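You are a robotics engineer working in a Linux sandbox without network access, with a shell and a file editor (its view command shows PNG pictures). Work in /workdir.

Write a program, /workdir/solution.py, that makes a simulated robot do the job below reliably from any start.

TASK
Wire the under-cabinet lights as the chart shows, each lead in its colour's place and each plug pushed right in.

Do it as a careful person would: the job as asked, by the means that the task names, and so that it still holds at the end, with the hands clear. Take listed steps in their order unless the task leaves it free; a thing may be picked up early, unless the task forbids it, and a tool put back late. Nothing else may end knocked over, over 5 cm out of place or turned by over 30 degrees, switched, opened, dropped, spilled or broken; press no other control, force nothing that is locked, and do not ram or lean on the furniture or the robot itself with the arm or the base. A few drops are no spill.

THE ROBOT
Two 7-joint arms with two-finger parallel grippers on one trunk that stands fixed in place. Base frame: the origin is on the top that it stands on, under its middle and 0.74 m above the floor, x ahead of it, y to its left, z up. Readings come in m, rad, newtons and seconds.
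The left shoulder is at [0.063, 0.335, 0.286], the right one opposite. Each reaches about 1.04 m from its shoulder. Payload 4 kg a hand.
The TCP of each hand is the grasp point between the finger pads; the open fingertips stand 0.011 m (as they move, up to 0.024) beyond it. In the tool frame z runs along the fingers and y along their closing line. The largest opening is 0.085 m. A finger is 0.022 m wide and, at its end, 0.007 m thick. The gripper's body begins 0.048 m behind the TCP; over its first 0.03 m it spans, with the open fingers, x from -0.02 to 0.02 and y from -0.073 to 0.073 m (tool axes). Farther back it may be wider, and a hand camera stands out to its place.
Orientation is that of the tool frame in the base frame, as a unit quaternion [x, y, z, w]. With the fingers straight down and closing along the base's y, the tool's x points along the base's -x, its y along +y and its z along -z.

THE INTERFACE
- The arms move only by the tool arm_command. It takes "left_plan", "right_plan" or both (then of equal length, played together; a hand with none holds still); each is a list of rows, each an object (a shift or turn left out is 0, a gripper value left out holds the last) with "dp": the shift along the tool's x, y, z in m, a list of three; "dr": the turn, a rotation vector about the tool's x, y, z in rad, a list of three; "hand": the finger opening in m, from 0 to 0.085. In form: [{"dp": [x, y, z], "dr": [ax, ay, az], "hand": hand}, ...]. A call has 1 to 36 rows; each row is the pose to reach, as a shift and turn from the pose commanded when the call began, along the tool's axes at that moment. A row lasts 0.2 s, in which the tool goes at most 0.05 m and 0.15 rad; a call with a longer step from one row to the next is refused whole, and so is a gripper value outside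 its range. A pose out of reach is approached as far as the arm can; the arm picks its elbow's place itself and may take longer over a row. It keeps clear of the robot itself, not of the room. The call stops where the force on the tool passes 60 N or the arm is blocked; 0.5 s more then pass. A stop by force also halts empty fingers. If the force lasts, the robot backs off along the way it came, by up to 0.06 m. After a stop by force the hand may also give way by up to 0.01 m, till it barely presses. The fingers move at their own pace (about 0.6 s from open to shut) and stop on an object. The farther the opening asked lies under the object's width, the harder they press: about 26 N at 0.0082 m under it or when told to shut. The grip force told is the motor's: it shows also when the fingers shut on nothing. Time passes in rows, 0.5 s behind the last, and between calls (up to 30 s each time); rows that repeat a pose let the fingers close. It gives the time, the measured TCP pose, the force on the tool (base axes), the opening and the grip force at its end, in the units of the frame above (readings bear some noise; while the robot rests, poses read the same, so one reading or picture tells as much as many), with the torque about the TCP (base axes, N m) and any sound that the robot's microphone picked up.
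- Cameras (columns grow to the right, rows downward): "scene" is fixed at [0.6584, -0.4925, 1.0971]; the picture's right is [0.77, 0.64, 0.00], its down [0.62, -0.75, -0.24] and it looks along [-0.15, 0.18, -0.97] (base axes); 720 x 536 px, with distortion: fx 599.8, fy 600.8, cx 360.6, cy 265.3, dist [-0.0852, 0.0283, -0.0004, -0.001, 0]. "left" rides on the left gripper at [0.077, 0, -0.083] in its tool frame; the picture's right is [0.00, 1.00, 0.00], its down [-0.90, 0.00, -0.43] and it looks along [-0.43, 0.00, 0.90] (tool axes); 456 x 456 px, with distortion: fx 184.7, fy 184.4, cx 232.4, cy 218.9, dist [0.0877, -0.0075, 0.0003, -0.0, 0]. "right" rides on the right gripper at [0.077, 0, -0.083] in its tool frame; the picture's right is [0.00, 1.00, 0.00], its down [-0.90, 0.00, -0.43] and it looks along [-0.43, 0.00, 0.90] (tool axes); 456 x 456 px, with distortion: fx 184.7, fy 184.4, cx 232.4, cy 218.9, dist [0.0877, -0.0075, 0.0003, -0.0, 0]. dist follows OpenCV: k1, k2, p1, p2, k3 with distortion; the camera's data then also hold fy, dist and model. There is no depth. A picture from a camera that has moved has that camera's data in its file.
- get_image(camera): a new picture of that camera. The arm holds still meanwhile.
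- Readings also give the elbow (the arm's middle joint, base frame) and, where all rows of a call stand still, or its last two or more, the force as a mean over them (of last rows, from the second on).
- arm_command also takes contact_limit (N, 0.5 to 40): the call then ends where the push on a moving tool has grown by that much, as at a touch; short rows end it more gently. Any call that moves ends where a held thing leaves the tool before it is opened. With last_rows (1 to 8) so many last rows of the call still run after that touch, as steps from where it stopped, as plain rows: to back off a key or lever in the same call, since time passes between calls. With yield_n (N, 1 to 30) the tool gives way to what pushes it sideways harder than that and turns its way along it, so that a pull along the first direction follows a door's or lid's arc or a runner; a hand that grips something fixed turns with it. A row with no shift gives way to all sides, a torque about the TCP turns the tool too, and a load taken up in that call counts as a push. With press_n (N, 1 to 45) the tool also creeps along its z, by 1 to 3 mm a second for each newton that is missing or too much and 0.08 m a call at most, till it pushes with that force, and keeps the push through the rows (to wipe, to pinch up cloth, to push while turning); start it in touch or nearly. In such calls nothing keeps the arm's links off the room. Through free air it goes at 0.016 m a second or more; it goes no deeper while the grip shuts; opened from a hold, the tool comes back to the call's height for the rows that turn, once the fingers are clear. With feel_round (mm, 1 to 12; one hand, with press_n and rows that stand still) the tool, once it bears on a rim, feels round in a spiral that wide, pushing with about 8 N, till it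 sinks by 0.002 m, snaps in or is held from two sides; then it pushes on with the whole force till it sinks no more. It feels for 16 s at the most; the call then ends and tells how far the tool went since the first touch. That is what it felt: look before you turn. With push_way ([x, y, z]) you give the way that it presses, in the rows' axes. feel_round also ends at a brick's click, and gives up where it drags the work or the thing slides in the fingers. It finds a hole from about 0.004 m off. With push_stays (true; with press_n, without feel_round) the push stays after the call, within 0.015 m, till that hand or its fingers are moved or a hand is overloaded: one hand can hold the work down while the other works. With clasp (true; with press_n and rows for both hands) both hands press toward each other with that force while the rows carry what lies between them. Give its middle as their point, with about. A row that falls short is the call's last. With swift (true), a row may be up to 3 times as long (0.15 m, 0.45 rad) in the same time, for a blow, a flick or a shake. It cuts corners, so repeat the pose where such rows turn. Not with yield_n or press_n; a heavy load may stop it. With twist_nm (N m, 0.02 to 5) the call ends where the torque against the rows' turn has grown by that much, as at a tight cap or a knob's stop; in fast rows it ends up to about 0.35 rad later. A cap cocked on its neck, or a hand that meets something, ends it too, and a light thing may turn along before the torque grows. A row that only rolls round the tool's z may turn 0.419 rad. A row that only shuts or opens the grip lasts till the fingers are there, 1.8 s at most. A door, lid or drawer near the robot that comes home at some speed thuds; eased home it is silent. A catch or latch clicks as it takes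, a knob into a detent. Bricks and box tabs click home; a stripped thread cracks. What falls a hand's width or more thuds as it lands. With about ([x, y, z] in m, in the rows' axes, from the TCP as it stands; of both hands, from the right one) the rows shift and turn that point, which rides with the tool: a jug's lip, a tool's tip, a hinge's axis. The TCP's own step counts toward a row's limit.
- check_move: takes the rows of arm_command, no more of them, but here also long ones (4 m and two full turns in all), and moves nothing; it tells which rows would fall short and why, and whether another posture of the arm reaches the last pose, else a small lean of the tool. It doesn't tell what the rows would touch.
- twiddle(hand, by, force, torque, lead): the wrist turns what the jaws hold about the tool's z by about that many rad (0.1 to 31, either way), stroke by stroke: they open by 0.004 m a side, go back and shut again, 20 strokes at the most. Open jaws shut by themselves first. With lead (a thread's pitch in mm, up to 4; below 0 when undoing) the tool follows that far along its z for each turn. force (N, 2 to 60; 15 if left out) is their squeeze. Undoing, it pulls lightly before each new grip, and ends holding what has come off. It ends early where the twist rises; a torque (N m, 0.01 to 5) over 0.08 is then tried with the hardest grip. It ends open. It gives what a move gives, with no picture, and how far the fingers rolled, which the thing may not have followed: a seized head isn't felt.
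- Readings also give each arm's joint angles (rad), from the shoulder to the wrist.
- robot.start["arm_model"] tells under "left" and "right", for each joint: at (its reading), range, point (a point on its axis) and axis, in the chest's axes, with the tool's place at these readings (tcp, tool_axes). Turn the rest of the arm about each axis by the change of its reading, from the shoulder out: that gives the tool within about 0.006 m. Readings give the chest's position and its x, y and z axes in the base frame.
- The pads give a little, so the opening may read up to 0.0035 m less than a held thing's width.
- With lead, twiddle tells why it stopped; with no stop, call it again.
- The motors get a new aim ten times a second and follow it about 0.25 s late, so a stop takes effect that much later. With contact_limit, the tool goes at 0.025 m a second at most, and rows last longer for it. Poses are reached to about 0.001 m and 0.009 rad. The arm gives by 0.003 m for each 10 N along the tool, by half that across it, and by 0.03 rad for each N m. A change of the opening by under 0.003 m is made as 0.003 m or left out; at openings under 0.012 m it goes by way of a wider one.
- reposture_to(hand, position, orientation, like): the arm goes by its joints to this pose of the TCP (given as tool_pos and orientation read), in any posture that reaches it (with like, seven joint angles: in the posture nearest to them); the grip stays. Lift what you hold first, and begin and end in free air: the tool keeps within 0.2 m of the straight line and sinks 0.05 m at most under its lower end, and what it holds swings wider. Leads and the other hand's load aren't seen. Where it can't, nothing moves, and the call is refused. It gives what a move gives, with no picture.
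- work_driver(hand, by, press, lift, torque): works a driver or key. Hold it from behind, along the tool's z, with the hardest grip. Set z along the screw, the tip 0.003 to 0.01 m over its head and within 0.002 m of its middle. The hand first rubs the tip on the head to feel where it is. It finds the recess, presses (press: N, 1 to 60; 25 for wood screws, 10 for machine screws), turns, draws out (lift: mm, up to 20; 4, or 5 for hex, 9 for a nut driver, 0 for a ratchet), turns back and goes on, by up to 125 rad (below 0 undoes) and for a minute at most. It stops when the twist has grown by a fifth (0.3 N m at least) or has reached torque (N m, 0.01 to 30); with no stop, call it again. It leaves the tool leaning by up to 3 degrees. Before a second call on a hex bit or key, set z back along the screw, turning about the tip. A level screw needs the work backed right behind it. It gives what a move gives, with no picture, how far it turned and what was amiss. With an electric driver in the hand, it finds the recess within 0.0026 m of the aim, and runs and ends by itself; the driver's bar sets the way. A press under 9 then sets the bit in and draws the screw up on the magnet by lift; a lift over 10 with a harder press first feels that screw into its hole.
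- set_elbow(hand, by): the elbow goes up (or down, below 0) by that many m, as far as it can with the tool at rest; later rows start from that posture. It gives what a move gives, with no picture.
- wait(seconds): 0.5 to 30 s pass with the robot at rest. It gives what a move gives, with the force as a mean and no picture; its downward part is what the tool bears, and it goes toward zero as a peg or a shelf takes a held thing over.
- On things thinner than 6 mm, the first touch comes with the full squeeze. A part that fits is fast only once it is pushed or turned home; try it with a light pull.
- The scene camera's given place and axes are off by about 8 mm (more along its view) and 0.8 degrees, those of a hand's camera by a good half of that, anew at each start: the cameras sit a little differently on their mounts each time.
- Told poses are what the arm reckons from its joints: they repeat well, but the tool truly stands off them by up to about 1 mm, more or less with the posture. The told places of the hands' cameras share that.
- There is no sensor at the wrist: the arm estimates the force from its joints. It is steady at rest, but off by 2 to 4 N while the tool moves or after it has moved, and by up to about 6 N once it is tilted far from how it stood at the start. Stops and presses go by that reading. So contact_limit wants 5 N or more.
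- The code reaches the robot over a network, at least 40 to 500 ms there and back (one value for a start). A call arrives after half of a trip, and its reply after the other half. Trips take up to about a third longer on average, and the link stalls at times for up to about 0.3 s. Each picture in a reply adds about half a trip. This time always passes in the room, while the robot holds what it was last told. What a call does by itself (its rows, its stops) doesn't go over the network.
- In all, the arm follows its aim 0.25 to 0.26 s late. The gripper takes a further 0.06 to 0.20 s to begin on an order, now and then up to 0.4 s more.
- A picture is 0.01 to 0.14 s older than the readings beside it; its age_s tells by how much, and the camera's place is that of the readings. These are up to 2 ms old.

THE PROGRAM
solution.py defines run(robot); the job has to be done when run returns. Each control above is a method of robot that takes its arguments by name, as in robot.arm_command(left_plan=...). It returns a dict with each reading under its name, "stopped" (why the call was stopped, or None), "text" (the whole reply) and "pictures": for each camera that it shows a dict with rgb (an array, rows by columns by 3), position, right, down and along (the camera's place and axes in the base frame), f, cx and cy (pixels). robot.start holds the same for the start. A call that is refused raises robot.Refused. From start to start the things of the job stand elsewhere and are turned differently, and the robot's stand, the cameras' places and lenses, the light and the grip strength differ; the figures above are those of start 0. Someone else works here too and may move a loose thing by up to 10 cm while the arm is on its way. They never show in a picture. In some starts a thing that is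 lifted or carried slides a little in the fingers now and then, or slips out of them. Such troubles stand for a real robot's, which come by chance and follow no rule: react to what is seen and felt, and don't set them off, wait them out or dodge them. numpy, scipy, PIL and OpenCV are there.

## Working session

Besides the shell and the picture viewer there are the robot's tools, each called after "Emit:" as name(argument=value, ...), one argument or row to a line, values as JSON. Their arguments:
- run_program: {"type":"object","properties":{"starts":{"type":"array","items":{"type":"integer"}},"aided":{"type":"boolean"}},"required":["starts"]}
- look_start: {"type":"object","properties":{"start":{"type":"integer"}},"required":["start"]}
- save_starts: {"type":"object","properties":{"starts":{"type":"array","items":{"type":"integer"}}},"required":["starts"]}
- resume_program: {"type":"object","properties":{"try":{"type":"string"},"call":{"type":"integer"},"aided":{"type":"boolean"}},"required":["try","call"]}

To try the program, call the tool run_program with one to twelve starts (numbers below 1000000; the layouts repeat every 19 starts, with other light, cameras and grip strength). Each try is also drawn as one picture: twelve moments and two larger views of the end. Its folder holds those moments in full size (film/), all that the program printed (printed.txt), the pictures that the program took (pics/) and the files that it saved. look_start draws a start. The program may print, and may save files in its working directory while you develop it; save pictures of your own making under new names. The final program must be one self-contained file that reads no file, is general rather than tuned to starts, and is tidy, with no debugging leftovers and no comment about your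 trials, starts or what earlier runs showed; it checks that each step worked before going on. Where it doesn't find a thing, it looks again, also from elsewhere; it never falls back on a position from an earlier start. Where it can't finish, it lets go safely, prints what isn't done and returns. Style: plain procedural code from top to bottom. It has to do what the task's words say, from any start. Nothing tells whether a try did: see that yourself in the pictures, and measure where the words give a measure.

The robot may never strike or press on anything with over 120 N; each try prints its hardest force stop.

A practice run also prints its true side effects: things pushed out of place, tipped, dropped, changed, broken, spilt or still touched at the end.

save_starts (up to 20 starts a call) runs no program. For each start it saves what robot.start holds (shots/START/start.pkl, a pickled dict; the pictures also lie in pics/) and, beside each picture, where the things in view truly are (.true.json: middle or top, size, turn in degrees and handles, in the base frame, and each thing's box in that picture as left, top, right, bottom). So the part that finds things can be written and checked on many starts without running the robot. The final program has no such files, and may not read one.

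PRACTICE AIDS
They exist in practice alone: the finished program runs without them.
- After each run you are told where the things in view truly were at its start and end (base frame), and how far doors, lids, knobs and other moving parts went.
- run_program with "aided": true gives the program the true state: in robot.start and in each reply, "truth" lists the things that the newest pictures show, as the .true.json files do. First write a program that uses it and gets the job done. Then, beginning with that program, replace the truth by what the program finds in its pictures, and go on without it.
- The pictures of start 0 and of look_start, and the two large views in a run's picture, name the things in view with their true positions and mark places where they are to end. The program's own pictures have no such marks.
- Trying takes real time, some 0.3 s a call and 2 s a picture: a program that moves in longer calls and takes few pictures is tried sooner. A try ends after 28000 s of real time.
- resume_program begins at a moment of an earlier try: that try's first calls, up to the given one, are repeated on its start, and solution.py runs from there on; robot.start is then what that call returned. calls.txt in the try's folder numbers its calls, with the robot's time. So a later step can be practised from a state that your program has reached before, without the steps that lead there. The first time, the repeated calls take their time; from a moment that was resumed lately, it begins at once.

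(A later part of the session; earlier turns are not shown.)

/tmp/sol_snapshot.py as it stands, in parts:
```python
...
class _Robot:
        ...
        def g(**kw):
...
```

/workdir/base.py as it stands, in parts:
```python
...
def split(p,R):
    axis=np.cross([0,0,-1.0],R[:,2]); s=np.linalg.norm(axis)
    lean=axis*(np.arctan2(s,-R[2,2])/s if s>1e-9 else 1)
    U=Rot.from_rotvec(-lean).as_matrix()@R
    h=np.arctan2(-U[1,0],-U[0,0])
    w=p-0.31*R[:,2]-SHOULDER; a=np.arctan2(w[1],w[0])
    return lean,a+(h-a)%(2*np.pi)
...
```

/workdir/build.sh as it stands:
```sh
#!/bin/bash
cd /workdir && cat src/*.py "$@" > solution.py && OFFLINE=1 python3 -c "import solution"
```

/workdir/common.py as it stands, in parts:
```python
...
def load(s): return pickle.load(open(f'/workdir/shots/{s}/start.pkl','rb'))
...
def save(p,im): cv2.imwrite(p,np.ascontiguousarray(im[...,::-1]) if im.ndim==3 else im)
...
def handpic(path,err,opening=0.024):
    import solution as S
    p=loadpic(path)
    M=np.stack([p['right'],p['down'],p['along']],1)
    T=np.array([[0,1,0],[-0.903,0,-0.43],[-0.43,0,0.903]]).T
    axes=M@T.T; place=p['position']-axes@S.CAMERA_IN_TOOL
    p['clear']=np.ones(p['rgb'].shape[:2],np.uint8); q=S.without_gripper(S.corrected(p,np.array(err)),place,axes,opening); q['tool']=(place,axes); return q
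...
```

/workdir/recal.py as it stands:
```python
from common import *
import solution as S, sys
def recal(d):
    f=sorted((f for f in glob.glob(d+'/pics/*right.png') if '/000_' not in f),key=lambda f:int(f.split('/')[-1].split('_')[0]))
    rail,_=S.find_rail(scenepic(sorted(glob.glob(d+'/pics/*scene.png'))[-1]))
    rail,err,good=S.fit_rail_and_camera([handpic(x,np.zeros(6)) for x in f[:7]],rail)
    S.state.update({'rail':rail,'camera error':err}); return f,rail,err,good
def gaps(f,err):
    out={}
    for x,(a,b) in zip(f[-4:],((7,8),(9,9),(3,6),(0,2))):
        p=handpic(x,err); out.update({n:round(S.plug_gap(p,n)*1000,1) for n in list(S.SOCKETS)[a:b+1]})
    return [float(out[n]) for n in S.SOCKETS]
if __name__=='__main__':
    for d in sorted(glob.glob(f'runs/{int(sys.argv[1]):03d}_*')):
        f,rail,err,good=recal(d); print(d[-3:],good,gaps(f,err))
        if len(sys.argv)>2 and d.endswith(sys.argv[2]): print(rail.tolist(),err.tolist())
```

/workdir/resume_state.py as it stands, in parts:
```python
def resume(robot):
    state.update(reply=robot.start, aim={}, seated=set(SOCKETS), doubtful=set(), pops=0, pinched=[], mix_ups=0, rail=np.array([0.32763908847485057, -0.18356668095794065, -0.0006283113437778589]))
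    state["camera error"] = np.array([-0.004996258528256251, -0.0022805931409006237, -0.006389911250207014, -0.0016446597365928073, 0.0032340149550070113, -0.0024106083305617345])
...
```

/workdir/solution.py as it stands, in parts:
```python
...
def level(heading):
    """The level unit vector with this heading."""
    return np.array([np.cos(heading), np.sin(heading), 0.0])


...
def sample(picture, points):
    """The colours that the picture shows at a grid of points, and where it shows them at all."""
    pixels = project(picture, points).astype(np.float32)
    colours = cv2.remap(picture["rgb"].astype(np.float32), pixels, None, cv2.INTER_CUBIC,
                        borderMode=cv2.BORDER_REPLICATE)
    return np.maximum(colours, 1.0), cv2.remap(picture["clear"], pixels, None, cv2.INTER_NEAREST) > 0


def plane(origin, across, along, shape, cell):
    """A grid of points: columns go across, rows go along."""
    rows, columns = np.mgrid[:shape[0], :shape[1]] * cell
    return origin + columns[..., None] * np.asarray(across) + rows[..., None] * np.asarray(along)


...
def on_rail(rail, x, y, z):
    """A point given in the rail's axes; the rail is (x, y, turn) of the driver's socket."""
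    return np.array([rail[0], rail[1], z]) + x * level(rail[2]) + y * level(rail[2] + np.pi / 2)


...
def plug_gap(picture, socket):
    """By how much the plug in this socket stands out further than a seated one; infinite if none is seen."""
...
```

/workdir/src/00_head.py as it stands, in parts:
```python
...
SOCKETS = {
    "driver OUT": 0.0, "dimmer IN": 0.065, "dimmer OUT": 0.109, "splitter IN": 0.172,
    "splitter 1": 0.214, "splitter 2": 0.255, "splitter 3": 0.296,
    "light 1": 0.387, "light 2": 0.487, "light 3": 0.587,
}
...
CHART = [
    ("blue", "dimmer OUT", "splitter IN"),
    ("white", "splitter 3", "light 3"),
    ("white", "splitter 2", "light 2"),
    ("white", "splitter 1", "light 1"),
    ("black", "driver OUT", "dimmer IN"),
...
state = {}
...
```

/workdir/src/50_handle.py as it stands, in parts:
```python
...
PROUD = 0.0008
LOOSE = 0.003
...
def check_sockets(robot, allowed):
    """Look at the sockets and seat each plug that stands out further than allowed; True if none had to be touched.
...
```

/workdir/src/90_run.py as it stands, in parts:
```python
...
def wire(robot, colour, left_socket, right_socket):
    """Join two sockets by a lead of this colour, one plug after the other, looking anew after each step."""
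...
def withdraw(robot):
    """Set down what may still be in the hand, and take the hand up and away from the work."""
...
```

```bash
cd /workdir && grep -c SOCKETS runs/0{17,18,19,2}*/log.txt 2>/dev/null | awk -F: '{s+=$2} END {print s" checks"}'; grep SOCKETS runs/0{17,18,19,2}*/log.txt | grep inf | cut -c1-330; grep RESEAT runs/0{17,18,19,2}*/log.txt | cut -c1-150
```

```text
81 checks
runs/017_start34/log.txt:SOCKETS {'light 1': -1.0, 'light 2': inf, 'light 3': -0.1, 'splitter IN': 0.1, 'splitter 2': -0.5, 'splitter 3': -0.6, 'driver OUT': -0.6, 'dimmer IN': -0.6, 'dimmer OUT': -0.1} seated 9 pops 1 set()
runs/018_start45/log.txt:SOCKETS {'light 1': inf, 'light 2': -0.4, 'light 3': -1.5, 'splitter IN': -0.4, 'splitter 1': -1.2, 'splitter 2': -1.1, 'splitter 3': -1.3, 'driver OUT': -0.4, 'dimmer IN': -0.7, 'dimmer OUT': -0.4} seated 10 pops 0 set()
runs/024_start52/log.txt:SOCKETS {'light 1': inf, 'light 2': -1.5, 'light 3': -1.2, 'splitter IN': -1.1, 'splitter 2': -1.6, 'splitter 3': -1.4, 'dimmer OUT': -1.2} seated 6 pops 0 {'light 1'}
runs/025_start65/log.txt:SOCKETS {'light 3': -1.5, 'splitter IN': -0.3, 'splitter 3': inf, 'dimmer OUT': -0.3} seated 3 pops 0 {'splitter 3'}
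runs/025_start65/log.txt:SOCKETS {'light 2': -1.2, 'light 3': -1.3, 'splitter IN': -0.2, 'splitter 3': inf, 'dimmer OUT': -0.4} seated 5 pops 1 set()
runs/025_start69/log.txt:SOCKETS {'light 2': -1.5, 'light 3': -1.7, 'splitter IN': -1.1, 'splitter 3': inf, 'dimmer OUT': 12.5} seated 5 pops 1 set()
runs/025_start71/log.txt:SOCKETS {'light 1': -1.5, 'light 2': -1.8, 'light 3': -1.8, 'splitter IN': -0.4, 'splitter 2': inf, 'splitter 3': -1.1, 'dimmer OUT': -1.1} seated 7 pops 1 set()
runs/027_start84/log.txt:SOCKETS {'light 3': -1.9, 'splitter IN': -0.7, 'splitter 3': inf, 'dimmer OUT': -0.4} seated 3 pops 0 {'splitter 3'}
runs/027_start92/log.txt:SOCKETS {'light 2': -1.3, 'light 3': inf, 'splitter IN': -0.9, 'splitter 3': inf, 'dimmer OUT': -0.7} seated 5 pops 2 set()
runs/027_start92/log.txt:SOCKETS {'light 1': -0.7, 'light 2': -1.4, 'light 3': inf, 'splitter IN': -0.9, 'splitter 1': -1.5, 'splitter 2': -1.4, 'driver OUT': -1.3, 'dimmer IN': -1.3, 'dimmer OUT': -0.9} seated 8 pops 0 {'light 3'}
runs/028_start103/log.txt:SOCKETS {'light 3': -1.1, 'splitter IN': -1.2, 'splitter 3': inf, 'dimmer OUT': -0.6} seated 3 pops 0 {'splitter 3'}
runs/017_start34/log.txt:RESEAT light 2 inf False True False
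runs/018_start45/log.txt:RESEAT driver OUT -0.0002729861736297662 True False True
runs/018_start45/log.txt:RESEAT dimmer OUT -0.0002751156538724972 True False True
runs/018_start45/log.txt:RESEAT dimmer IN -0.0006251956075429971 True False True
runs/018_start45/log.txt:RESEAT splitter IN -0.0008501531928777686 True False True
runs/018_start45/log.txt:RESEAT splitter 3 -0.001103913918137557 True False True
runs/018_start45/log.txt:RESEAT splitter 2 -0.0013702333569526673 True False True
runs/018_start45/log.txt:RESEAT light 2 -0.0014785190764814646 True False True
runs/018_start45/log.txt:RESEAT light 1 -0.0015242328215390455 True False True
runs/018_start45/log.txt:RESEAT light 3 -0.001574320264160635 True False True
runs/018_start45/log.txt:RESEAT light 1 inf False True False
runs/018_start54/log.txt:RESEAT splitter 1 0.0017066260129213265 False True True
runs/024_start52/log.txt:RESEAT light 1 inf False True False
runs/025_start65/log.txt:RESEAT splitter 3 inf False True False
runs/025_start65/log.txt:RESEAT splitter 3 inf False True False
runs/025_start69/log.txt:RESEAT splitter 3 inf False True False
runs/025_start69/log.txt:RESEAT dimmer OUT 0.012499999999999997 False False True
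runs/025_start71/log.txt:RESEAT splitter 2 inf False True False
runs/027_start83/log.txt:RESEAT splitter 1 0.003815905690193175 False True True
runs/027_start84/log.txt:RESEAT splitter 3 inf False True False
runs/027_start90/log.txt:RESEAT splitter 1 0.001065816253423689 False True True
runs/027_start92/log.txt:RESEAT light 3 inf False True False
runs/027_start92/log.txt:RESEAT splitter 3 inf False True False
runs/027_start92/log.txt:RESEAT light 3 inf False True False
runs/028_start103/log.txt:RESEAT splitter 3 inf False True False
runs/028_start113/log.txt:RESEAT light 2 0.0034450720287859393 False False Truegrep: runs/019*/log.txt: No such file or directory
grep: runs/019*/log.txt: No such file or directory
```

```bash
cd /workdir && python - <<'EOF'
import pickle
T={}
for d,rail,err,fs in pickle.load(open('/workdir/v/final030.pkl','rb')):
    L=[l.split() for l in open(d+'/calls.txt')]
    T[float(L[-10][1])]=(rail.tolist(),err.tolist()); print(d,L[-10])
open('exp10.py','w').write(f'''

T = {T!r}
def _run(robot):
    resume(robot)
    rail, err = T[min(T, key=lambda t: abs(t - robot.start["t"]))]
    state["rail"], state["camera error"] = np.array(rail), np.array(err)
    for allowed in (PROUD, PROUD, PROUD, LOOSE, LOOSE):
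        for line in CHART:
            wire(robot, *line)
        if check_sockets(robot, allowed) and len(state["seated"]) == len(SOCKETS) and not state["pops"]:
            break
    withdraw(robot)
''')
EOF
./build.sh dbg.py resume_state.py exp10.py
```

```text
runs/030_start200 ['265', '645.3', 's', 'arm_command']
runs/030_start201 ['316', '851.1', 's', 'arm_command']
runs/030_start202 ['261', '590.8', 's', 'arm_command']
runs/030_start203 ['259', '598.4', 's', 'arm_command']
runs/030_start204 ['398', '827.6', 's', 'arm_command']
runs/030_start205 ['356', '840.8', 's', 'arm_command']
runs/030_start206 ['320', '727.4', 's', 'arm_command']
runs/030_start207 ['387', '857.0', 's', 'arm_command']
runs/030_start208 ['251', '607.0', 's', 'arm_command']
runs/030_start209 ['295', '723.6', 's', 'arm_command']
runs/030_start210 ['266', '595.4', 's', 'arm_command']
runs/030_start211 ['247', '571.6', 's', 'arm_command']
```

Emit:
resume_program(
  try="030_start207",
  call=387,
)

```text
start 207: the program ran to its end; ended at 906 s after 33 calls; force stops 0; side effects: none; picture: runs/032_start207/film.png
truly, at the start (base frame, m): black lead middle [0.243, -0.269, 0.003]; black plug middle [0.334, -0.26, 0.007], turned 112.0 degrees; black plug middle [0.322, -0.222, 0.007], turned -79.0 degrees; blue lead middle [0.395, -0.249, 0.003]; blue plug middle [0.476, -0.262, 0.007], turned 92.0 degrees; blue plug middle [0.478, -0.222, 0.007], turned -99.0 degrees; white lead middle [0.823, -0.28, 0.002]; white plug middle [0.698, -0.27, 0.007], turned 79.0 degrees; white plug middle [0.707, -0.231, 0.007], turned -109.0 degrees; white lead middle [0.412, -0.292, 0.004]; white plug middle [0.519, -0.335, 0.007], turned 59.0 degrees; white plug middle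 [0.54, -0.302, 0.007], turned 61.0 degrees; white lead middle [0.826, -0.367, 0.002]; white plug middle [0.7, -0.358, 0.007], turned 80.0 degrees; white plug middle [0.71, -0.318, 0.007], turned -108.0 degrees; wiring chart middle [0.535, 0.03, 0.133], turned -1.0 degrees
truly, at the end (base frame, m): black lead middle [0.36, -0.286, 0.018]; black plug middle [0.393, -0.199, 0.032], turned 8.0 degrees; black plug middle [0.328, -0.199, 0.032], turned 135.0 degrees; blue lead middle [0.47, -0.279, 0.015]; blue plug middle [0.5, -0.198, 0.031], turned 178.0 degrees; blue plug middle [0.437, -0.199, 0.032], turned 67.0 degrees; white lead middle [0.771, -0.291, 0.015]; white plug middle [0.624, -0.199, 0.031], turned -5.0 degrees; white plug middle [0.915, -0.199, 0.031], turned -2.0 degrees; white lead middle [0.642, -0.313, 0.014]; white plug middle [0.715, -0.199, 0.031], turned 176.0 degrees; white plug middle [0.542, -0.199, 0.031], turned -166.0 degrees; white lead middle [0.651, -0.237, 0.021]; white plug middle [0.583, -0.199, 0.03], turned 32.0 degrees; white plug middle [0.814, -0.199, 0.031], turned -1.0 degrees; wiring chart middle [0.535, 0.03, 0.133], turned -1.0 degrees
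STEPS |rere|
```

Emit:
resume_program(
  try="030_start206",
  call=320,
)

```text
start 206: the program ran to its end; ended at 769 s after 26 calls; force stops 0; side effects: none; picture: runs/033_start206/film.png
truly, at the start (base frame, m): black lead middle [0.218, -0.263, 0.003]; black plug middle [0.306, -0.287, 0.007], turned 102.0 degrees; black plug middle [0.308, -0.247, 0.007], turned -99.0 degrees; blue lead middle [0.453, -0.242, 0.003]; blue plug middle [0.537, -0.278, 0.007], turned 89.0 degrees; blue plug middle [0.544, -0.239, 0.007], turned -113.0 degrees; white lead middle [0.811, -0.258, 0.002]; white plug middle [0.686, -0.257, 0.007], turned 83.0 degrees; white plug middle [0.693, -0.217, 0.007], turned -105.0 degrees; white lead middle [0.394, -0.332, 0.002]; white plug middle [0.513, -0.37, 0.007], turned 84.0 degrees; white plug middle [0.519, -0.331, 0.007], turned -103.0 degrees; white lead middle [0.782, -0.328, 0.002]; white plug middle [0.659, -0.352, 0.007], turned 95.0 degrees; white plug middle [0.658, -0.312, 0.007], turned -93.0 degrees; wiring chart middle [0.575, 0.056, 0.133], turned -1.0 degrees
truly, at the end (base frame, m): black lead middle [0.309, -0.286, 0.018]; black plug middle [0.343, -0.198, 0.032], turned 7.0 degrees; black plug middle [0.278, -0.199, 0.032], turned 13.0 degrees; blue lead middle [0.416, -0.286, 0.018]; blue plug middle [0.45, -0.198, 0.032], turned 9.0 degrees; blue plug middle [0.387, -0.199, 0.032], turned 32.0 degrees; white lead middle [0.72, -0.294, 0.014]; white plug middle [0.574, -0.199, 0.031], turned -5.0 degrees; white plug middle [0.865, -0.199, 0.031], turned -3.0 degrees; white lead middle [0.579, -0.315, 0.015]; white plug middle [0.665, -0.199, 0.031], turned 20.0 degrees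; white plug middle [0.492, -0.199, 0.032], turned 158.0 degrees; white lead middle [0.611, -0.266, 0.016]; white plug middle [0.533, -0.198, 0.03], turned 20.0 degrees; white plug middle [0.764, -0.199, 0.031], turned -5.0 degrees; leaflet middle [0.54, 0.271, 0.133], turned 180.0 degrees
STEPS |re|
```

Emit:
resume_program(
  try="030_start203",
  call=259,
)

```text
start 203: the program ran to its end; ended at 637 s after 26 calls; force stops 0; side effects: none; picture: runs/034_start203/film.png
truly, at the start (base frame, m): black lead middle [0.152, -0.239, 0.003]; black plug middle [0.238, -0.266, 0.007], turned 98.0 degrees; black plug middle [0.242, -0.227, 0.007], turned -101.0 degrees; blue lead middle [0.446, -0.298, 0.003]; blue plug middle [0.532, -0.269, 0.007], turned 134.0 degrees; blue plug middle [0.511, -0.235, 0.007], turned -80.0 degrees; white lead middle [0.769, -0.254, 0.002]; white plug middle [0.645, -0.268, 0.007], turned 91.0 degrees; white plug middle [0.646, -0.228, 0.007], turned -97.0 degrees; white lead middle [0.313, -0.32, 0.003]; white plug middle [0.436, -0.346, 0.007], turned 93.0 degrees; white plug middle [0.438, -0.306, 0.007], turned -6.0 degrees; white lead middle [0.784, -0.396, -0.005]; white plug middle [0.662, -0.365, 0.007], turned 64.0 degrees; white plug middle [0.68, -0.329, 0.007], turned 64.0 degrees; wiring chart middle [0.497, 0.031, 0.133], turned 1.0 degrees
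truly, at the end (base frame, m): black lead middle [0.309, -0.286, 0.018]; black plug middle [0.343, -0.198, 0.031], turned 2.0 degrees; black plug middle [0.278, -0.198, 0.031], turned 5.0 degrees; blue lead middle [0.42, -0.285, 0.016]; blue plug middle [0.45, -0.198, 0.031], turned 0.0 degrees; blue plug middle [0.387, -0.198, 0.031], turned 174.0 degrees; white lead middle [0.728, -0.292, 0.016]; white plug middle [0.575, -0.199, 0.031], turned 1.0 degrees; white plug middle [0.865, -0.199, 0.031], turned -4.0 degrees; white lead middle [0.579, -0.315, 0.016]; white plug middle [0.665, -0.198, 0.031], turned 170.0 degrees; white plug middle [0.492, -0.199, 0.032], turned 172.0 degrees; white lead middle [0.651, -0.307, 0.014]; white plug middle [0.533, -0.198, 0.032], turned -7.0 degrees; white plug middle [0.765, -0.199, 0.032], turned -4.0 degrees; leaflet middle [0.54, 0.271, 0.133], turned 180.0 degrees
STEPS |re|
```

```bash
cd /workdir && grep -h -E "SOCKETS|RESEAT" runs/03[234]_*/log.txt | cut -c1-260; ./build.sh; awk 'length>120' solution.py | wc -l; python -m pyflakes solution.py 2>&1 | head; python -c "import solution"; md5sum solution.py
```

```text
SOCKETS {'light 1': -0.4, 'light 2': -0.2, 'light 3': -0.5, 'splitter IN': -0.4, 'splitter 1': 1.1, 'splitter 2': 2.2, 'splitter 3': 0.0, 'driver OUT': 0.0, 'dimmer IN': -0.2, 'dimmer OUT': 0.0} seated 10 pops 0 set()
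RESEAT splitter 2 0.002173628881573679 True False True
RESEAT splitter 1 0.0011398022025823594 True False True
SOCKETS {'light 1': -0.4, 'light 2': -0.3, 'light 3': -0.8, 'splitter IN': -0.3, 'splitter 1': -0.3, 'splitter 2': 0.0, 'splitter 3': 0.1, 'driver OUT': 0.3, 'dimmer IN': 0.1, 'dimmer OUT': 0.2} seated 10 pops 0 set()
SOCKETS {'light 1': -0.1, 'light 2': 0.0, 'light 3': 0.1, 'splitter IN': 0.0, 'splitter 1': -0.1, 'splitter 2': 1.0, 'splitter 3': 0.4, 'driver OUT': -0.4, 'dimmer IN': -0.4, 'dimmer OUT': -0.1} seated 10 pops 0 set()
RESEAT splitter 2 0.000987817645072938 True False True
SOCKETS {'light 1': -0.3, 'light 2': -0.0, 'light 3': 0.3, 'splitter IN': 0.0, 'splitter 1': -0.1, 'splitter 2': 0.0, 'splitter 3': 0.4, 'driver OUT': -0.3, 'dimmer IN': -0.3, 'dimmer OUT': 0.0} seated 10 pops 0 set()
SOCKETS {'light 1': -0.3, 'light 2': -0.2, 'light 3': -0.1, 'splitter IN': 0.1, 'splitter 1': 0.3, 'splitter 2': -0.0, 'splitter 3': 0.5, 'driver OUT': 1.3, 'dimmer IN': 0.0, 'dimmer OUT': -0.0} seated 10 pops 0 set()
RESEAT driver OUT 0.0013252324163913719 True False True
SOCKETS {'light 1': -0.2, 'light 2': 0.0, 'light 3': -0.1, 'splitter IN': -0.1, 'splitter 1': 0.2, 'splitter 2': -0.1, 'splitter 3': 0.5, 'driver OUT': 0.3, 'dimmer IN': 0.3, 'dimmer OUT': 0.2} seated 10 pops 0 set()
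0
python3.13: No module named pyflakes
935c6bc909d6e5b294373aeffb5bb56c  solution.py
```

```bash
cd /workdir && cp solution.py final_v8.py && cp -r src src_v8 && grep -c "_log\|resume" solution.py; md5sum solution.py
```

```text
0
935c6bc909d6e5b294373aeffb5bb56c  solution.py
```

Emit:
run_program(
  starts=[212,213,214,215,216,217,218,219,220,221,222,223],
)

```text
start 212: the program ran to its end; ended at 619 s after 271 calls; force stops 0; side effects: none; picture: runs/035_start212/film.png
truly, at the start (base frame, m): black lead middle [0.246, -0.367, 0.003]; black plug middle [0.332, -0.336, 0.007], turned 136.0 degrees; black plug middle [0.311, -0.303, 0.007], turned -64.0 degrees; blue lead middle [0.456, -0.33, 0.003]; blue plug middle [0.546, -0.32, 0.007], turned 118.0 degrees; blue plug middle [0.533, -0.282, 0.007], turned -83.0 degrees; white lead middle [0.814, -0.281, 0.002]; white plug middle [0.695, -0.32, 0.007], turned 102.0 degrees; white plug middle [0.689, -0.28, 0.007], turned -86.0 degrees; white lead middle [0.437, -0.407, 0.002]; white plug middle [0.562, -0.409, 0.007], turned 101.0 degrees; white plug middle [0.557, -0.37, 0.007], turned -86.0 degrees; white lead middle [0.776, -0.414, 0.002]; white plug middle [0.65, -0.419, 0.007], turned 86.0 degrees; white plug middle [0.655, -0.379, 0.007], turned -101.0 degrees; wiring chart middle [0.644, 0.001, 0.133], turned 2.0 degrees
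truly, at the end (base frame, m): black lead middle [0.359, -0.336, 0.018]; black plug middle [0.393, -0.249, 0.032], turned 10.0 degrees; black plug middle [0.328, -0.249, 0.032], turned 40.0 degrees; blue lead middle [0.464, -0.336, 0.019]; blue plug middle [0.5, -0.249, 0.032], turned 8.0 degrees; blue plug middle [0.437, -0.248, 0.031], turned 113.0 degrees; white lead middle [0.77, -0.344, 0.015]; white plug middle [0.624, -0.249, 0.032], turned -13.0 degrees; white plug middle [0.914, -0.249, 0.031], turned -4.0 degrees; white lead middle [0.629, -0.365, 0.016]; white plug middle [0.715, -0.249, 0.032], turned 18.0 degrees; white plug middle [0.542, -0.249, 0.032], turned 153.0 degrees; white lead middle [0.701, -0.357, 0.014]; white plug middle [0.583, -0.249, 0.03], turned 7.0 degrees; white plug middle [0.815, -0.249, 0.032], turned -8.0 degrees; leaflet middle [0.59, 0.221, 0.133], turned 180.0 degrees

start 213: the program ran to its end; ended at 734 s after 291 calls; force stops 0; side effects: none; picture: runs/035_start213/film.png
truly, at the start (base frame, m): black lead middle [0.169, -0.262, 0.003]; black plug middle [0.254, -0.296, 0.007], turned 96.0 degrees; black plug middle [0.26, -0.256, 0.007], turned -105.0 degrees; blue lead middle [0.43, -0.237, 0.003]; blue plug middle [0.518, -0.261, 0.007], turned 97.0 degrees; blue plug middle [0.52, -0.221, 0.007], turned -105.0 degrees; white lead middle [0.733, -0.234, 0.002]; white plug middle [0.609, -0.256, 0.007], turned 94.0 degrees; white plug middle [0.609, -0.215, 0.007], turned -94.0 degrees; white lead middle [0.317, -0.332, 0.002]; white plug middle [0.442, -0.348, 0.007], turned 94.0 degrees; white plug middle [0.441, -0.309, 0.007], turned -92.0 degrees; white lead middle [0.761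, -0.348, 0.002]; white plug middle [0.636, -0.363, 0.007], turned 90.0 degrees; white plug middle [0.638, -0.322, 0.007], turned -97.0 degrees; wiring chart middle [0.592, 0.028, 0.133], turned -3.0 degrees
truly, at the end (base frame, m): black lead middle [0.308, -0.286, 0.018]; black plug middle [0.343, -0.198, 0.031], turned 1.0 degrees; black plug middle [0.278, -0.199, 0.032], turned 13.0 degrees; blue lead middle [0.455, -0.268, 0.023]; blue plug middle [0.45, -0.199, 0.03], turned -9.0 degrees; blue plug middle [0.387, -0.198, 0.031], turned -3.0 degrees; white lead middle [0.723, -0.294, 0.013]; white plug middle [0.575, -0.199, 0.031], turned 3.0 degrees; white plug middle [0.864, -0.199, 0.031], turned -4.0 degrees; white lead middle [0.581, -0.314, 0.013]; white plug middle [0.665, -0.199, 0.032], turned 33.0 degrees; white plug middle [0.492, -0.198, 0.031], turned -36.0 degrees; white lead middle [0.649, -0.307, 0.014]; white plug middle [0.533, -0.199, 0.032], turned -18.0 degrees; white plug middle [0.765, -0.199, 0.031], turned -6.0 degrees; leaflet middle [0.54, 0.271, 0.133], turned 180.0 degrees

start 214: the program ran to its end; ended at 1105 s after 414 calls; force stops 0; side effects: none; picture: runs/035_start214/film.png
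truly, at the start (base frame, m): black lead middle [0.216, -0.274, 0.003]; black plug middle [0.298, -0.313, 0.007], turned 90.0 degrees; black plug middle [0.307, -0.275, 0.007], turned -109.0 degrees; blue lead middle [0.434, -0.332, 0.003]; blue plug middle [0.525, -0.322, 0.007], turned 115.0 degrees; blue plug middle [0.51, -0.285, 0.007], turned -72.0 degrees; white lead middle [0.737, -0.343, 0.003]; white plug middle [0.616, -0.31, 0.007], turned 68.0 degrees; white plug middle [0.632, -0.274, 0.007], turned 68.0 degrees; white lead middle [0.327, -0.418, 0.002]; white plug middle [0.451, -0.397, 0.007], turned -74.0 degrees; white plug middle [0.439, -0.359, 0.007], turned -73.0 degrees; white lead middle [0.784, -0.331, 0.004]; white plug middle [0.69, -0.409, 0.007], turned 104.0 degrees; white plug middle [0.662, -0.376, 0.007], turned 35.0 degrees; wiring chart middle [0.522, -0.004, 0.133], turned -3.0 degrees
truly, at the end (base frame, m): black lead middle [0.309, -0.336, 0.018]; black plug middle [0.342, -0.249, 0.032], turned 10.0 degrees; black plug middle [0.278, -0.249, 0.032], turned 25.0 degrees; blue lead middle [0.412, -0.336, 0.018]; blue plug middle [0.45, -0.249, 0.032], turned 5.0 degrees; blue plug middle [0.387, -0.249, 0.032], turned 24.0 degrees; white lead middle [0.717, -0.345, 0.014]; white plug middle [0.574, -0.249, 0.032], turned -159.0 degrees; white plug middle [0.864, -0.249, 0.031], turned -4.0 degrees; white lead middle [0.58, -0.365, 0.015]; white plug middle [0.665, -0.249, 0.032], turned 33.0 degrees; white plug middle [0.492, -0.248, 0.031], turned 175.0 degrees; white lead middle [0.651, -0.337, 0.022]; white plug middle [0.533, -0.249, 0.032], turned 8.0 degrees; white plug middle [0.765, -0.249, 0.032], turned 42.0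 degrees; leaflet middle [0.54, 0.221, 0.133], turned 180.0 degrees

start 215: the program ran to its end; ended at 688 s after 293 calls; force stops 0; side effects: none; picture: runs/035_start215/film.png
truly, at the start (base frame, m): black lead middle [0.228, -0.249, 0.003]; black plug middle [0.309, -0.291, 0.007], turned 90.0 degrees; black plug middle [0.319, -0.252, 0.007], turned -108.0 degrees; blue lead middle [0.372, -0.246, 0.003]; blue plug middle [0.439, -0.267, 0.007], turned 73.0 degrees; blue plug middle [0.454, -0.23, 0.007], turned -122.0 degrees; white lead middle [0.752, -0.241, 0.002]; white plug middle [0.629, -0.268, 0.007], turned 96.0 degrees; white plug middle [0.627, -0.227, 0.007], turned -92.0 degrees; white lead middle [0.424, -0.353, 0.002]; white plug middle [0.544, -0.316, 0.007], turned 120.0 degrees; white plug middle [0.526, -0.28, 0.007], turned -68.0 degrees; white lead middle [0.762, -0.34, 0.002]; white plug middle [0.64, -0.367, 0.007], turned 96.0 degrees; white plug middle [0.637, -0.327, 0.007], turned -92.0 degrees; wiring chart middle [0.502, 0.044, 0.133], turned -4.0 degrees
truly, at the end (base frame, m): black lead middle [0.309, -0.286, 0.017]; black plug middle [0.343, -0.198, 0.031], turned 1.0 degrees; black plug middle [0.278, -0.199, 0.032], turned 34.0 degrees; blue lead middle [0.422, -0.274, 0.015]; blue plug middle [0.45, -0.199, 0.032], turned 163.0 degrees; blue plug middle [0.387, -0.198, 0.031], turned 147.0 degrees; white lead middle [0.722, -0.294, 0.014]; white plug middle [0.574, -0.199, 0.032], turned -23.0 degrees; white plug middle [0.865, -0.199, 0.031], turned -3.0 degrees; white lead middle [0.579, -0.315, 0.014]; white plug middle [0.665, -0.198, 0.031], turned 4.0 degrees; white plug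 middle [0.492, -0.198, 0.031], turned 171.0 degrees; white lead middle [0.648, -0.307, 0.012]; white plug middle [0.533, -0.199, 0.03], turned 94.0 degrees; white plug middle [0.764, -0.199, 0.032], turned -15.0 degrees; leaflet middle [0.54, 0.271, 0.133], turned 180.0 degrees

start 216: the program ran to its end; ended at 771 s after 317 calls; force stops 0; side effects: none; picture: runs/035_start216/film.png
truly, at the start (base frame, m): black lead middle [0.192, -0.233, 0.003]; black plug middle [0.281, -0.255, 0.007], turned 102.0 degrees; black plug middle [0.282, -0.215, 0.007], turned -97.0 degrees; blue lead middle [0.439, -0.241, 0.003]; blue plug middle [0.527, -0.264, 0.007], turned 97.0 degrees; blue plug middle [0.528, -0.224, 0.007], turned -105.0 degrees; white lead middle [0.813, -0.229, 0.002]; white plug middle [0.691, -0.258, 0.007], turned 97.0 degrees; white plug middle [0.688, -0.218, 0.007], turned -90.0 degrees; white lead middle [0.275, -0.332, 0.002]; white plug middle [0.401, -0.342, 0.007], turned 97.0 degrees; white plug middle [0.397, -0.303, 0.007], turned -90.0 degrees; white lead middle [0.615, -0.344, 0.002]; white plug middle [0.492, -0.372, 0.007], turned 97.0 degrees; white plug middle [0.49, -0.331, 0.007], turned -91.0 degrees; wiring chart middle [0.632, 0.03, 0.133], turned 1.0 degrees
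truly, at the end (base frame, m): black lead middle [0.309, -0.286, 0.018]; black plug middle [0.343, -0.198, 0.031], turned 2.0 degrees; black plug middle [0.278, -0.199, 0.032], turned 13.0 degrees; blue lead middle [0.414, -0.286, 0.018]; blue plug middle [0.449, -0.199, 0.031], turned -5.0 degrees; blue plug middle [0.387, -0.199, 0.032], turned 22.0 degrees; white lead middle [0.72, -0.294, 0.015]; white plug middle [0.574, -0.199, 0.032], turned -16.0 degrees; white plug middle [0.865, -0.199, 0.032], turned -4.0 degrees; white lead middle [0.588, -0.311, 0.016]; white plug middle [0.665, -0.199, 0.032], turned 7.0 degrees; white plug middle [0.492, -0.199, 0.032], turned 18.0 degrees; white lead middle [0.648, -0.307, 0.015]; white plug middle [0.533, -0.199, 0.032], turned -9.0 degrees; white plug middle [0.765, -0.199, 0.032], turned -14.0 degrees; leaflet middle [0.54, 0.271, 0.133], turned 180.0 degrees

start 217: the program ran to its end; ended at 856 s after 386 calls; force stops 0; side effects: none; picture: runs/035_start217/film.png
truly, at the start (base frame, m): black lead middle [0.17, -0.239, 0.003]; black plug middle [0.259, -0.257, 0.007], turned 105.0 degrees; black plug middle [0.259, -0.217, 0.007], turned -95.0 degrees; blue lead middle [0.366, -0.295, 0.003]; blue plug middle [0.452, -0.264, 0.007], turned 130.0 degrees; blue plug middle [0.431, -0.231, 0.007], turned -65.0 degrees; white lead middle [0.787, -0.234, 0.002]; white plug middle [0.663, -0.253, 0.007], turned 93.0 degrees; white plug middle [0.663, -0.212, 0.007], turned -95.0 degrees; white lead middle [0.38, -0.349, 0.003]; white plug middle [0.505, -0.365, 0.007], turned -88.0 degrees; white plug middle [0.503, -0.325, 0.007], turned -86.0 degrees; white lead middle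 [0.696, -0.285, 0.002]; white plug middle [0.588, -0.284, 0.007], turned 110.0 degrees; white plug middle [0.576, -0.245, 0.007], turned -78.0 degrees; wiring chart middle [0.467, 0.032, 0.133], turned -2.0 degrees
truly, at the end (base frame, m): black lead middle [0.31, -0.286, 0.018]; black plug middle [0.343, -0.198, 0.032], turned 15.0 degrees; black plug middle [0.278, -0.199, 0.032], turned 76.0 degrees; blue lead middle [0.417, -0.286, 0.017]; blue plug middle [0.45, -0.198, 0.031], turned 6.0 degrees; blue plug middle [0.387, -0.198, 0.031], turned 13.0 degrees; white lead middle [0.721, -0.282, 0.021]; white plug middle [0.865, -0.199, 0.031], turned -4.0 degrees; white plug middle [0.575, -0.199, 0.031], turned 4.0 degrees; white lead middle [0.579, -0.315, 0.016]; white plug middle [0.665, -0.199, 0.032], turned 23.0 degrees; white plug middle [0.492, -0.198, 0.031], turned 172.0 degrees; white lead middle [0.637, -0.303, 0.013]; white plug middle [0.533, -0.199, 0.031], turned 3.0 degrees; white plug middle [0.765, -0.199, 0.031], turned -13.0 degrees; leaflet middle [0.54, 0.271, 0.133], turned 180.0 degrees

start 218: the program ran to its end; ended at 788 s after 363 calls; force stops 0; side effects: none; picture: runs/035_start218/film.png
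truly, at the start (base frame, m): black lead middle [0.209, -0.263, 0.003]; black plug middle [0.285, -0.314, 0.007], turned 77.0 degrees; black plug middle [0.299, -0.277, 0.007], turned -117.0 degrees; blue lead middle [0.489, -0.34, 0.003]; blue plug middle [0.578, -0.368, 0.007], turned 96.0 degrees; blue plug middle [0.576, -0.329, 0.007], turned -93.0 degrees; white lead middle [0.767, -0.272, 0.002]; white plug middle [0.657, -0.322, 0.007], turned 115.0 degrees; white plug middle [0.64, -0.285, 0.007], turned -69.0 degrees; white lead middle [0.353, -0.355, 0.003]; white plug middle [0.464, -0.402, 0.007], turned 65.0 degrees; white plug middle [0.481, -0.367, 0.007], turned -119.0 degrees; white lead middle [0.783, -0.394, 0.002]; white plug middle [0.659, -0.413, 0.007], turned 92.0 degrees; white plug middle [0.66, -0.372, 0.007], turned -95.0 degrees; wiring chart middle [0.631, 0.009, 0.133], turned -1.0 degrees
truly, at the end (base frame, m): black lead middle [0.359, -0.335, 0.017]; black plug middle [0.393, -0.249, 0.032], turned 17.0 degrees; black plug middle [0.328, -0.248, 0.031], turned 16.0 degrees; blue lead middle [0.458, -0.334, 0.015]; blue plug middle [0.5, -0.248, 0.03], turned -152.0 degrees; blue plug middle [0.437, -0.248, 0.031], turned -176.0 degrees; white lead middle [0.77, -0.344, 0.014]; white plug middle [0.624, -0.249, 0.032], turned -26.0 degrees; white plug middle [0.915, -0.249, 0.031], turned -4.0 degrees; white lead middle [0.645, -0.358, 0.016]; white plug middle [0.715, -0.248, 0.032], turned 159.0 degrees; white plug middle [0.542, -0.248, 0.032], turned 20.0 degrees; white lead middle [0.699, -0.357, 0.015]; white plug middle [0.583, -0.249, 0.032], turned -9.0 degrees; white plug middle [0.815, -0.249, 0.032], turned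 -8.0 degrees; leaflet middle [0.59, 0.221, 0.133], turned 180.0 degrees

start 219: the program ran to its end; ended at 767 s after 329 calls; force stops 0; side effects: none; picture: runs/035_start219/film.png
truly, at the start (base frame, m): black lead middle [0.245, -0.225, 0.003]; black plug middle [0.329, -0.259, 0.007], turned 93.0 degrees; black plug middle [0.336, -0.22, 0.007], turned -106.0 degrees; blue lead middle [0.461, -0.309, 0.003]; blue plug middle [0.549, -0.284, 0.007], turned 129.0 degrees; blue plug middle [0.53, -0.249, 0.007], turned -76.0 degrees; white lead middle [0.741, -0.236, 0.002]; white plug middle [0.621, -0.26, 0.007], turned 101.0 degrees; white plug middle [0.615, -0.22, 0.007], turned -83.0 degrees; white lead middle [0.258, -0.368, 0.002]; white plug middle [0.383, -0.355, 0.007], turned 108.0 degrees; white plug middle [0.372, -0.317, 0.007], turned -79.0 degrees; white lead middle [0.697, -0.363, 0.002]; white plug middle [0.571, -0.367, 0.007], turned 86.0 degrees; white plug middle [0.577, -0.327, 0.007], turned -102.0 degrees; wiring chart middle [0.61, 0.045, 0.133], turned -1.0 degrees
truly, at the end (base frame, m): black lead middle [0.309, -0.286, 0.018]; black plug middle [0.343, -0.198, 0.031], turned 4.0 degrees; black plug middle [0.278, -0.199, 0.032], turned 13.0 degrees; blue lead middle [0.424, -0.286, 0.027]; blue plug middle [0.45, -0.198, 0.031], turned 6.0 degrees; blue plug middle [0.387, -0.198, 0.031], turned 171.0 degrees; white lead middle [0.719, -0.294, 0.013]; white plug middle [0.574, -0.199, 0.031], turned -21.0 degrees; white plug middle [0.865, -0.199, 0.031], turned 4.0 degrees; white lead middle [0.579, -0.315, 0.015]; white plug middle [0.665, -0.199, 0.031], turned 17.0 degrees; white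 plug middle [0.492, -0.199, 0.032], turned 75.0 degrees; white lead middle [0.648, -0.307, 0.015]; white plug middle [0.533, -0.199, 0.032], turned -9.0 degrees; white plug middle [0.765, -0.199, 0.032], turned -21.0 degrees; leaflet middle [0.54, 0.271, 0.133], turned 180.0 degrees

start 220: the program ran to its end; ended at 677 s after 272 calls; force stops 0; side effects: none; picture: runs/035_start220/film.png
truly, at the start (base frame, m): black lead middle [0.226, -0.283, 0.003]; black plug middle [0.314, -0.259, 0.007], turned 131.0 degrees; black plug middle [0.296, -0.224, 0.007], turned -68.0 degrees; blue lead middle [0.407, -0.221, 0.003]; blue plug middle [0.493, -0.252, 0.007], turned 92.0 degrees; blue plug middle [0.498, -0.213, 0.007], turned -110.0 degrees; white lead middle [0.752, -0.232, 0.003]; white plug middle [0.632, -0.255, 0.007], turned 108.0 degrees; white plug middle [0.624, -0.22, 0.007], turned -92.0 degrees; white lead middle [0.288, -0.36, 0.002]; white plug middle [0.413, -0.37, 0.007], turned 97.0 degrees; white plug middle [0.41, -0.33, 0.007], turned -90.0 degrees; white lead middle [0.705, -0.293, 0.003]; white plug middle [0.598, -0.36, 0.007], turned -67.0 degrees; white plug middle [0.584, -0.323, 0.007], turned -67.0 degrees; wiring chart middle [0.657, 0.027, 0.133], turned 1.0 degrees
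truly, at the end (base frame, m): black lead middle [0.31, -0.286, 0.017]; black plug middle [0.343, -0.199, 0.032], turned 8.0 degrees; black plug middle [0.278, -0.198, 0.031], turned 16.0 degrees; blue lead middle [0.417, -0.286, 0.017]; blue plug middle [0.45, -0.198, 0.031], turned 4.0 degrees; blue plug middle [0.387, -0.199, 0.031], turned 158.0 degrees; white lead middle [0.743, -0.246, 0.018]; white plug middle [0.574, -0.199, 0.032], turned -14.0 degrees; white plug middle [0.865, -0.199, 0.031], turned -2.0 degrees; white lead middle [0.587, -0.312, 0.014]; white plug middle [0.665, -0.199, 0.032], turned 142.0 degrees; white plug middle [0.492, -0.198, 0.031], turned -1.0 degrees; white lead middle [0.674, -0.277, 0.015]; white plug middle [0.533, -0.198, 0.031], turned -6.0 degrees; white plug middle [0.764, -0.199, 0.032], turned -11.0 degrees; leaflet middle [0.54, 0.271, 0.133], turned 180.0 degrees

start 221: the program ran to its end; ended at 680 s after 322 calls; force stops 0; side effects: none; picture: runs/035_start221/film.png
truly, at the start (base frame, m): black lead middle [0.318, -0.243, 0.003]; black plug middle [0.408, -0.262, 0.007], turned 32.0 degrees; black plug middle [0.407, -0.222, 0.007], turned -122.0 degrees; blue lead middle [0.411, -0.257, 0.003]; blue plug middle [0.494, -0.276, 0.007], turned 86.0 degrees; blue plug middle [0.5, -0.237, 0.007], turned 123.0 degrees; white lead middle [0.785, -0.221, 0.002]; white plug middle [0.671, -0.266, 0.007], turned 110.0 degrees; white plug middle [0.658, -0.228, 0.007], turned -73.0 degrees; white lead middle [0.3, -0.377, 0.002]; white plug middle [0.422, -0.347, 0.007], turned -67.0 degrees; white plug middle [0.407, -0.311, 0.007], turned -67.0 degrees; white lead middle [0.693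, -0.382, 0.001]; white plug middle [0.582, -0.324, 0.007], turned 53.0 degrees; white plug middle [0.606, -0.292, 0.007], turned 53.0 degrees; wiring chart middle [0.532, 0.043, 0.133], turned -3.0 degrees
truly, at the end (base frame, m): black lead middle [0.31, -0.286, 0.017]; black plug middle [0.343, -0.199, 0.032], turned 17.0 degrees; black plug middle [0.278, -0.198, 0.031], turned -158.0 degrees; blue lead middle [0.392, -0.272, 0.015]; blue plug middle [0.45, -0.198, 0.031], turned 11.0 degrees; blue plug middle [0.387, -0.199, 0.031], turned -158.0 degrees; white lead middle [0.733, -0.286, 0.019]; white plug middle [0.574, -0.198, 0.031], turned 2.0 degrees; white plug middle [0.865, -0.199, 0.031], turned -2.0 degrees; white lead middle [0.583, -0.314, 0.017]; white plug middle [0.665, -0.199, 0.032], turned 11.0 degrees; white plug middle [0.491, -0.199, 0.032], turned 42.0 degrees; white lead middle [0.65, -0.307, 0.015]; white plug middle [0.533, -0.199, 0.032], turned -9.0 degrees; white plug middle [0.765, -0.199, 0.032], turned -5.0 degrees; leaflet middle [0.54, 0.271, 0.133], turned 180.0 degrees

start 222: the program ran to its end; ended at 677 s after 273 calls; force stops 0; side effects: none; picture: runs/035_start222/film.png
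truly, at the start (base frame, m): black lead middle [0.152, -0.239, 0.003]; black plug middle [0.238, -0.266, 0.007], turned 98.0 degrees; black plug middle [0.242, -0.227, 0.007], turned -101.0 degrees; blue lead middle [0.446, -0.298, 0.003]; blue plug middle [0.532, -0.269, 0.007], turned 134.0 degrees; blue plug middle [0.511, -0.235, 0.007], turned -80.0 degrees; white lead middle [0.769, -0.254, 0.002]; white plug middle [0.645, -0.268, 0.007], turned 91.0 degrees; white plug middle [0.646, -0.228, 0.007], turned -97.0 degrees; white lead middle [0.313, -0.32, 0.003]; white plug middle [0.436, -0.346, 0.007], turned 93.0 degrees; white plug middle [0.438, -0.306, 0.007], turned -6.0 degrees; white lead middle [0.784, -0.396, -0.005]; white plug middle [0.662, -0.365, 0.007], turned 64.0 degrees; white plug middle [0.68, -0.329, 0.007], turned 64.0 degrees; wiring chart middle [0.497, 0.031, 0.133], turned 1.0 degrees
truly, at the end (base frame, m): black lead middle [0.309, -0.286, 0.019]; black plug middle [0.343, -0.199, 0.032], turned 10.0 degrees; black plug middle [0.278, -0.199, 0.032], turned 20.0 degrees; blue lead middle [0.418, -0.286, 0.018]; blue plug middle [0.45, -0.199, 0.032], turned 24.0 degrees; blue plug middle [0.387, -0.198, 0.031], turned 173.0 degrees; white lead middle [0.719, -0.294, 0.016]; white plug middle [0.574, -0.199, 0.032], turned -138.0 degrees; white plug middle [0.865, -0.199, 0.031], turned -5.0 degrees; white lead middle [0.579, -0.315, 0.014]; white plug middle [0.665, -0.199, 0.032], turned 119.0 degrees; white plug middle [0.492, -0.198, 0.031], turned -173.0 degrees; white lead middle [0.652, -0.306, 0.014]; white plug middle [0.533, -0.199, 0.032], turned -16.0 degrees; white plug middle [0.765, -0.199, 0.032], turned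 -4.0 degrees; leaflet middle [0.54, 0.271, 0.133], turned 180.0 degrees

start 223: the program ran to its end; ended at 814 s after 357 calls; force stops 0; side effects: none; picture: runs/035_start223/film.png
truly, at the start (base frame, m): black lead middle [0.266, -0.279, 0.003]; black plug middle [0.347, -0.321, 0.007], turned 88.0 degrees; black plug middle [0.357, -0.282, 0.007], turned -109.0 degrees; blue lead middle [0.426, -0.268, 0.005]; blue plug middle [0.505, -0.306, 0.007], turned 75.0 degrees; blue plug middle [0.517, -0.268, 0.007], turned 82.0 degrees; white lead middle [0.786, -0.298, 0.003]; white plug middle [0.667, -0.326, 0.007], turned 103.0 degrees; white plug middle [0.659, -0.286, 0.007], turned -80.0 degrees; white lead middle [0.47, -0.319, 0.002]; white plug middle [0.595, -0.313, 0.007], turned 105.0 degrees; white plug middle [0.587, -0.274, 0.007], turned -83.0 degrees; white lead middle [0.872, -0.341, 0.002]; white plug middle [0.746, -0.349, 0.007], turned 90.0 degrees; white plug middle [0.75, -0.309, 0.007], turned -103.0 degrees; wiring chart middle [0.491, -0.011, 0.133], turned 0.0 degrees
truly, at the end (base frame, m): black lead middle [0.359, -0.336, 0.018]; black plug middle [0.393, -0.248, 0.031], turned 3.0 degrees; black plug middle [0.328, -0.249, 0.031], turned 23.0 degrees; blue lead middle [0.463, -0.334, 0.015]; blue plug middle [0.5, -0.248, 0.031], turned -175.0 degrees; blue plug middle [0.437, -0.248, 0.031], turned 2.0 degrees; white lead middle [0.695, -0.357, 0.013]; white plug middle [0.583, -0.249, 0.031], turned -11.0 degrees; white plug middle [0.814, -0.249, 0.032], turned -6.0 degrees; white lead middle [0.626, -0.365, 0.015]; white plug middle [0.715, -0.249, 0.031], turned 11.0 degrees; white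 plug middle [0.542, -0.248, 0.031], turned 176.0 degrees; white lead middle [0.769, -0.343, 0.013]; white plug middle [0.624, -0.249, 0.031], turned -44.0 degrees; white plug middle [0.915, -0.249, 0.031], turned -3.0 degrees; wiring chart middle [0.491, -0.011, 0.133], turned 0.0 degrees
```

```bash
cd /workdir && md5sum solution.py final_v8.py runs/035_start212/solution.py && wc -c runs/035_*/printed.txt | tail -13 && cat > t_final8.py <<'EOF'
from common import *
import solution as S
from recal import recal
rows=[]
for d in sorted(glob.glob('runs/035_*')):
    f,rail,err,good=recal(d); ims={}; g={}
    for x,(a,b) in zip(f[-4:],((7,8),(9,9),(3,6),(0,2))):
        p=handpic(x,err)
        for n in list(S.SOCKETS)[a:b+1]:
            G=S.plane(S.on_rail(rail,S.SOCKETS[n]-0.0165,-0.04,0.031),S.level(rail[2]),S.level(rail[2]+np.pi/2),(120,88),0.000375)
            ims[n]=S.sample(p,G)[0].clip(0,255).astype(np.uint8)[::-1].copy(); g[n]=S.plug_gap(p,n)
    m=np.clip(np.median([*g.values(),0.0]),-0.001,0)
    print(d[-3:],good,[round(float(g[n]-m)*1000,1) for n in S.SOCKETS],flush=True)
    r=np.hstack([ims[n] for n in S.SOCKETS]); cv2.putText(r,d[-3:],(2,112),0,0.45,(255,255,0),1); rows.append(r)
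save('v/a.png',np.hstack([np.vstack(rows[:6]),np.zeros((720,10,3),np.uint8),np.vstack(rows[6:])]))
EOF
python t_final8.py; ls runs/035_start212/film
```

```text
935c6bc909d6e5b294373aeffb5bb56c  solution.py
935c6bc909d6e5b294373aeffb5bb56c  final_v8.py
935c6bc909d6e5b294373aeffb5bb56c  runs/035_start212/solution.py
0 runs/035_start212/printed.txt
0 runs/035_start213/printed.txt
0 runs/035_start214/printed.txt
0 runs/035_start215/printed.txt
0 runs/035_start216/printed.txt
0 runs/035_start217/printed.txt
0 runs/035_start218/printed.txt
0 runs/035_start219/printed.txt
0 runs/035_start220/printed.txt
0 runs/035_start221/printed.txt
0 runs/035_start222/printed.txt
0 runs/035_start223/printed.txt
0 total
212 True [-0.1, -0.1, -0.2, 0.1, -0.3, 0.0, -0.2, 0.0, 0.1, 0.2]
213 True [0.1, -0.3, -0.3, 0.2, 0.0, -0.0, 0.1, -0.0, -0.2, 0.0]
214 True [0.4, 0.3, 0.3, 0.1, -0.3, 0.0, -0.2, -0.3, -0.3, -0.8]
215 True [0.0, -0.1, -0.0, 0.0, -0.2, 0.2, 0.2, -0.1, 0.2, -0.1]
216 True [0.5, 0.1, 0.5, 0.4, -0.1, 0.0, -0.2, -0.1, -0.2, -0.2]
217 True [0.2, 0.0, -0.1, 0.1, -0.1, 0.1, 0.2, -0.5, -0.5, -0.6]
218 True [-0.2, -0.0, -0.2, 0.0, -0.1, 0.0, -0.0, 0.3, 0.3, 0.2]
219 True [-0.4, -0.4, -0.3, 0.0, -0.1, 0.1, -0.0, 0.7, 0.9, 1.2]
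220 True [0.1, 0.1, 0.0, 0.1, -0.1, -0.2, -0.0, -0.0, -0.3, 0.0]
221 True [0.1, 0.2, 0.1, 0.0, -0.0, -0.2, -0.5, 0.2, -0.2, -0.4]
222 True [0.4, 0.2, 0.2, 0.3, 0.0, -0.0, -0.0, -0.1, -0.2, -0.4]
223 True [0.0, 0.0, 0.1, -0.1, -0.2, 0.0, 0.1, -0.3, -0.4, -0.3]
00_0s.png
01_20s.png
02_53s.png
03_76s.png
04_108s.png
05_148s.png
06_200s.png
07_262s.png
08_331s.png
09_413s.png
10_511s.png
11_619s.png
```

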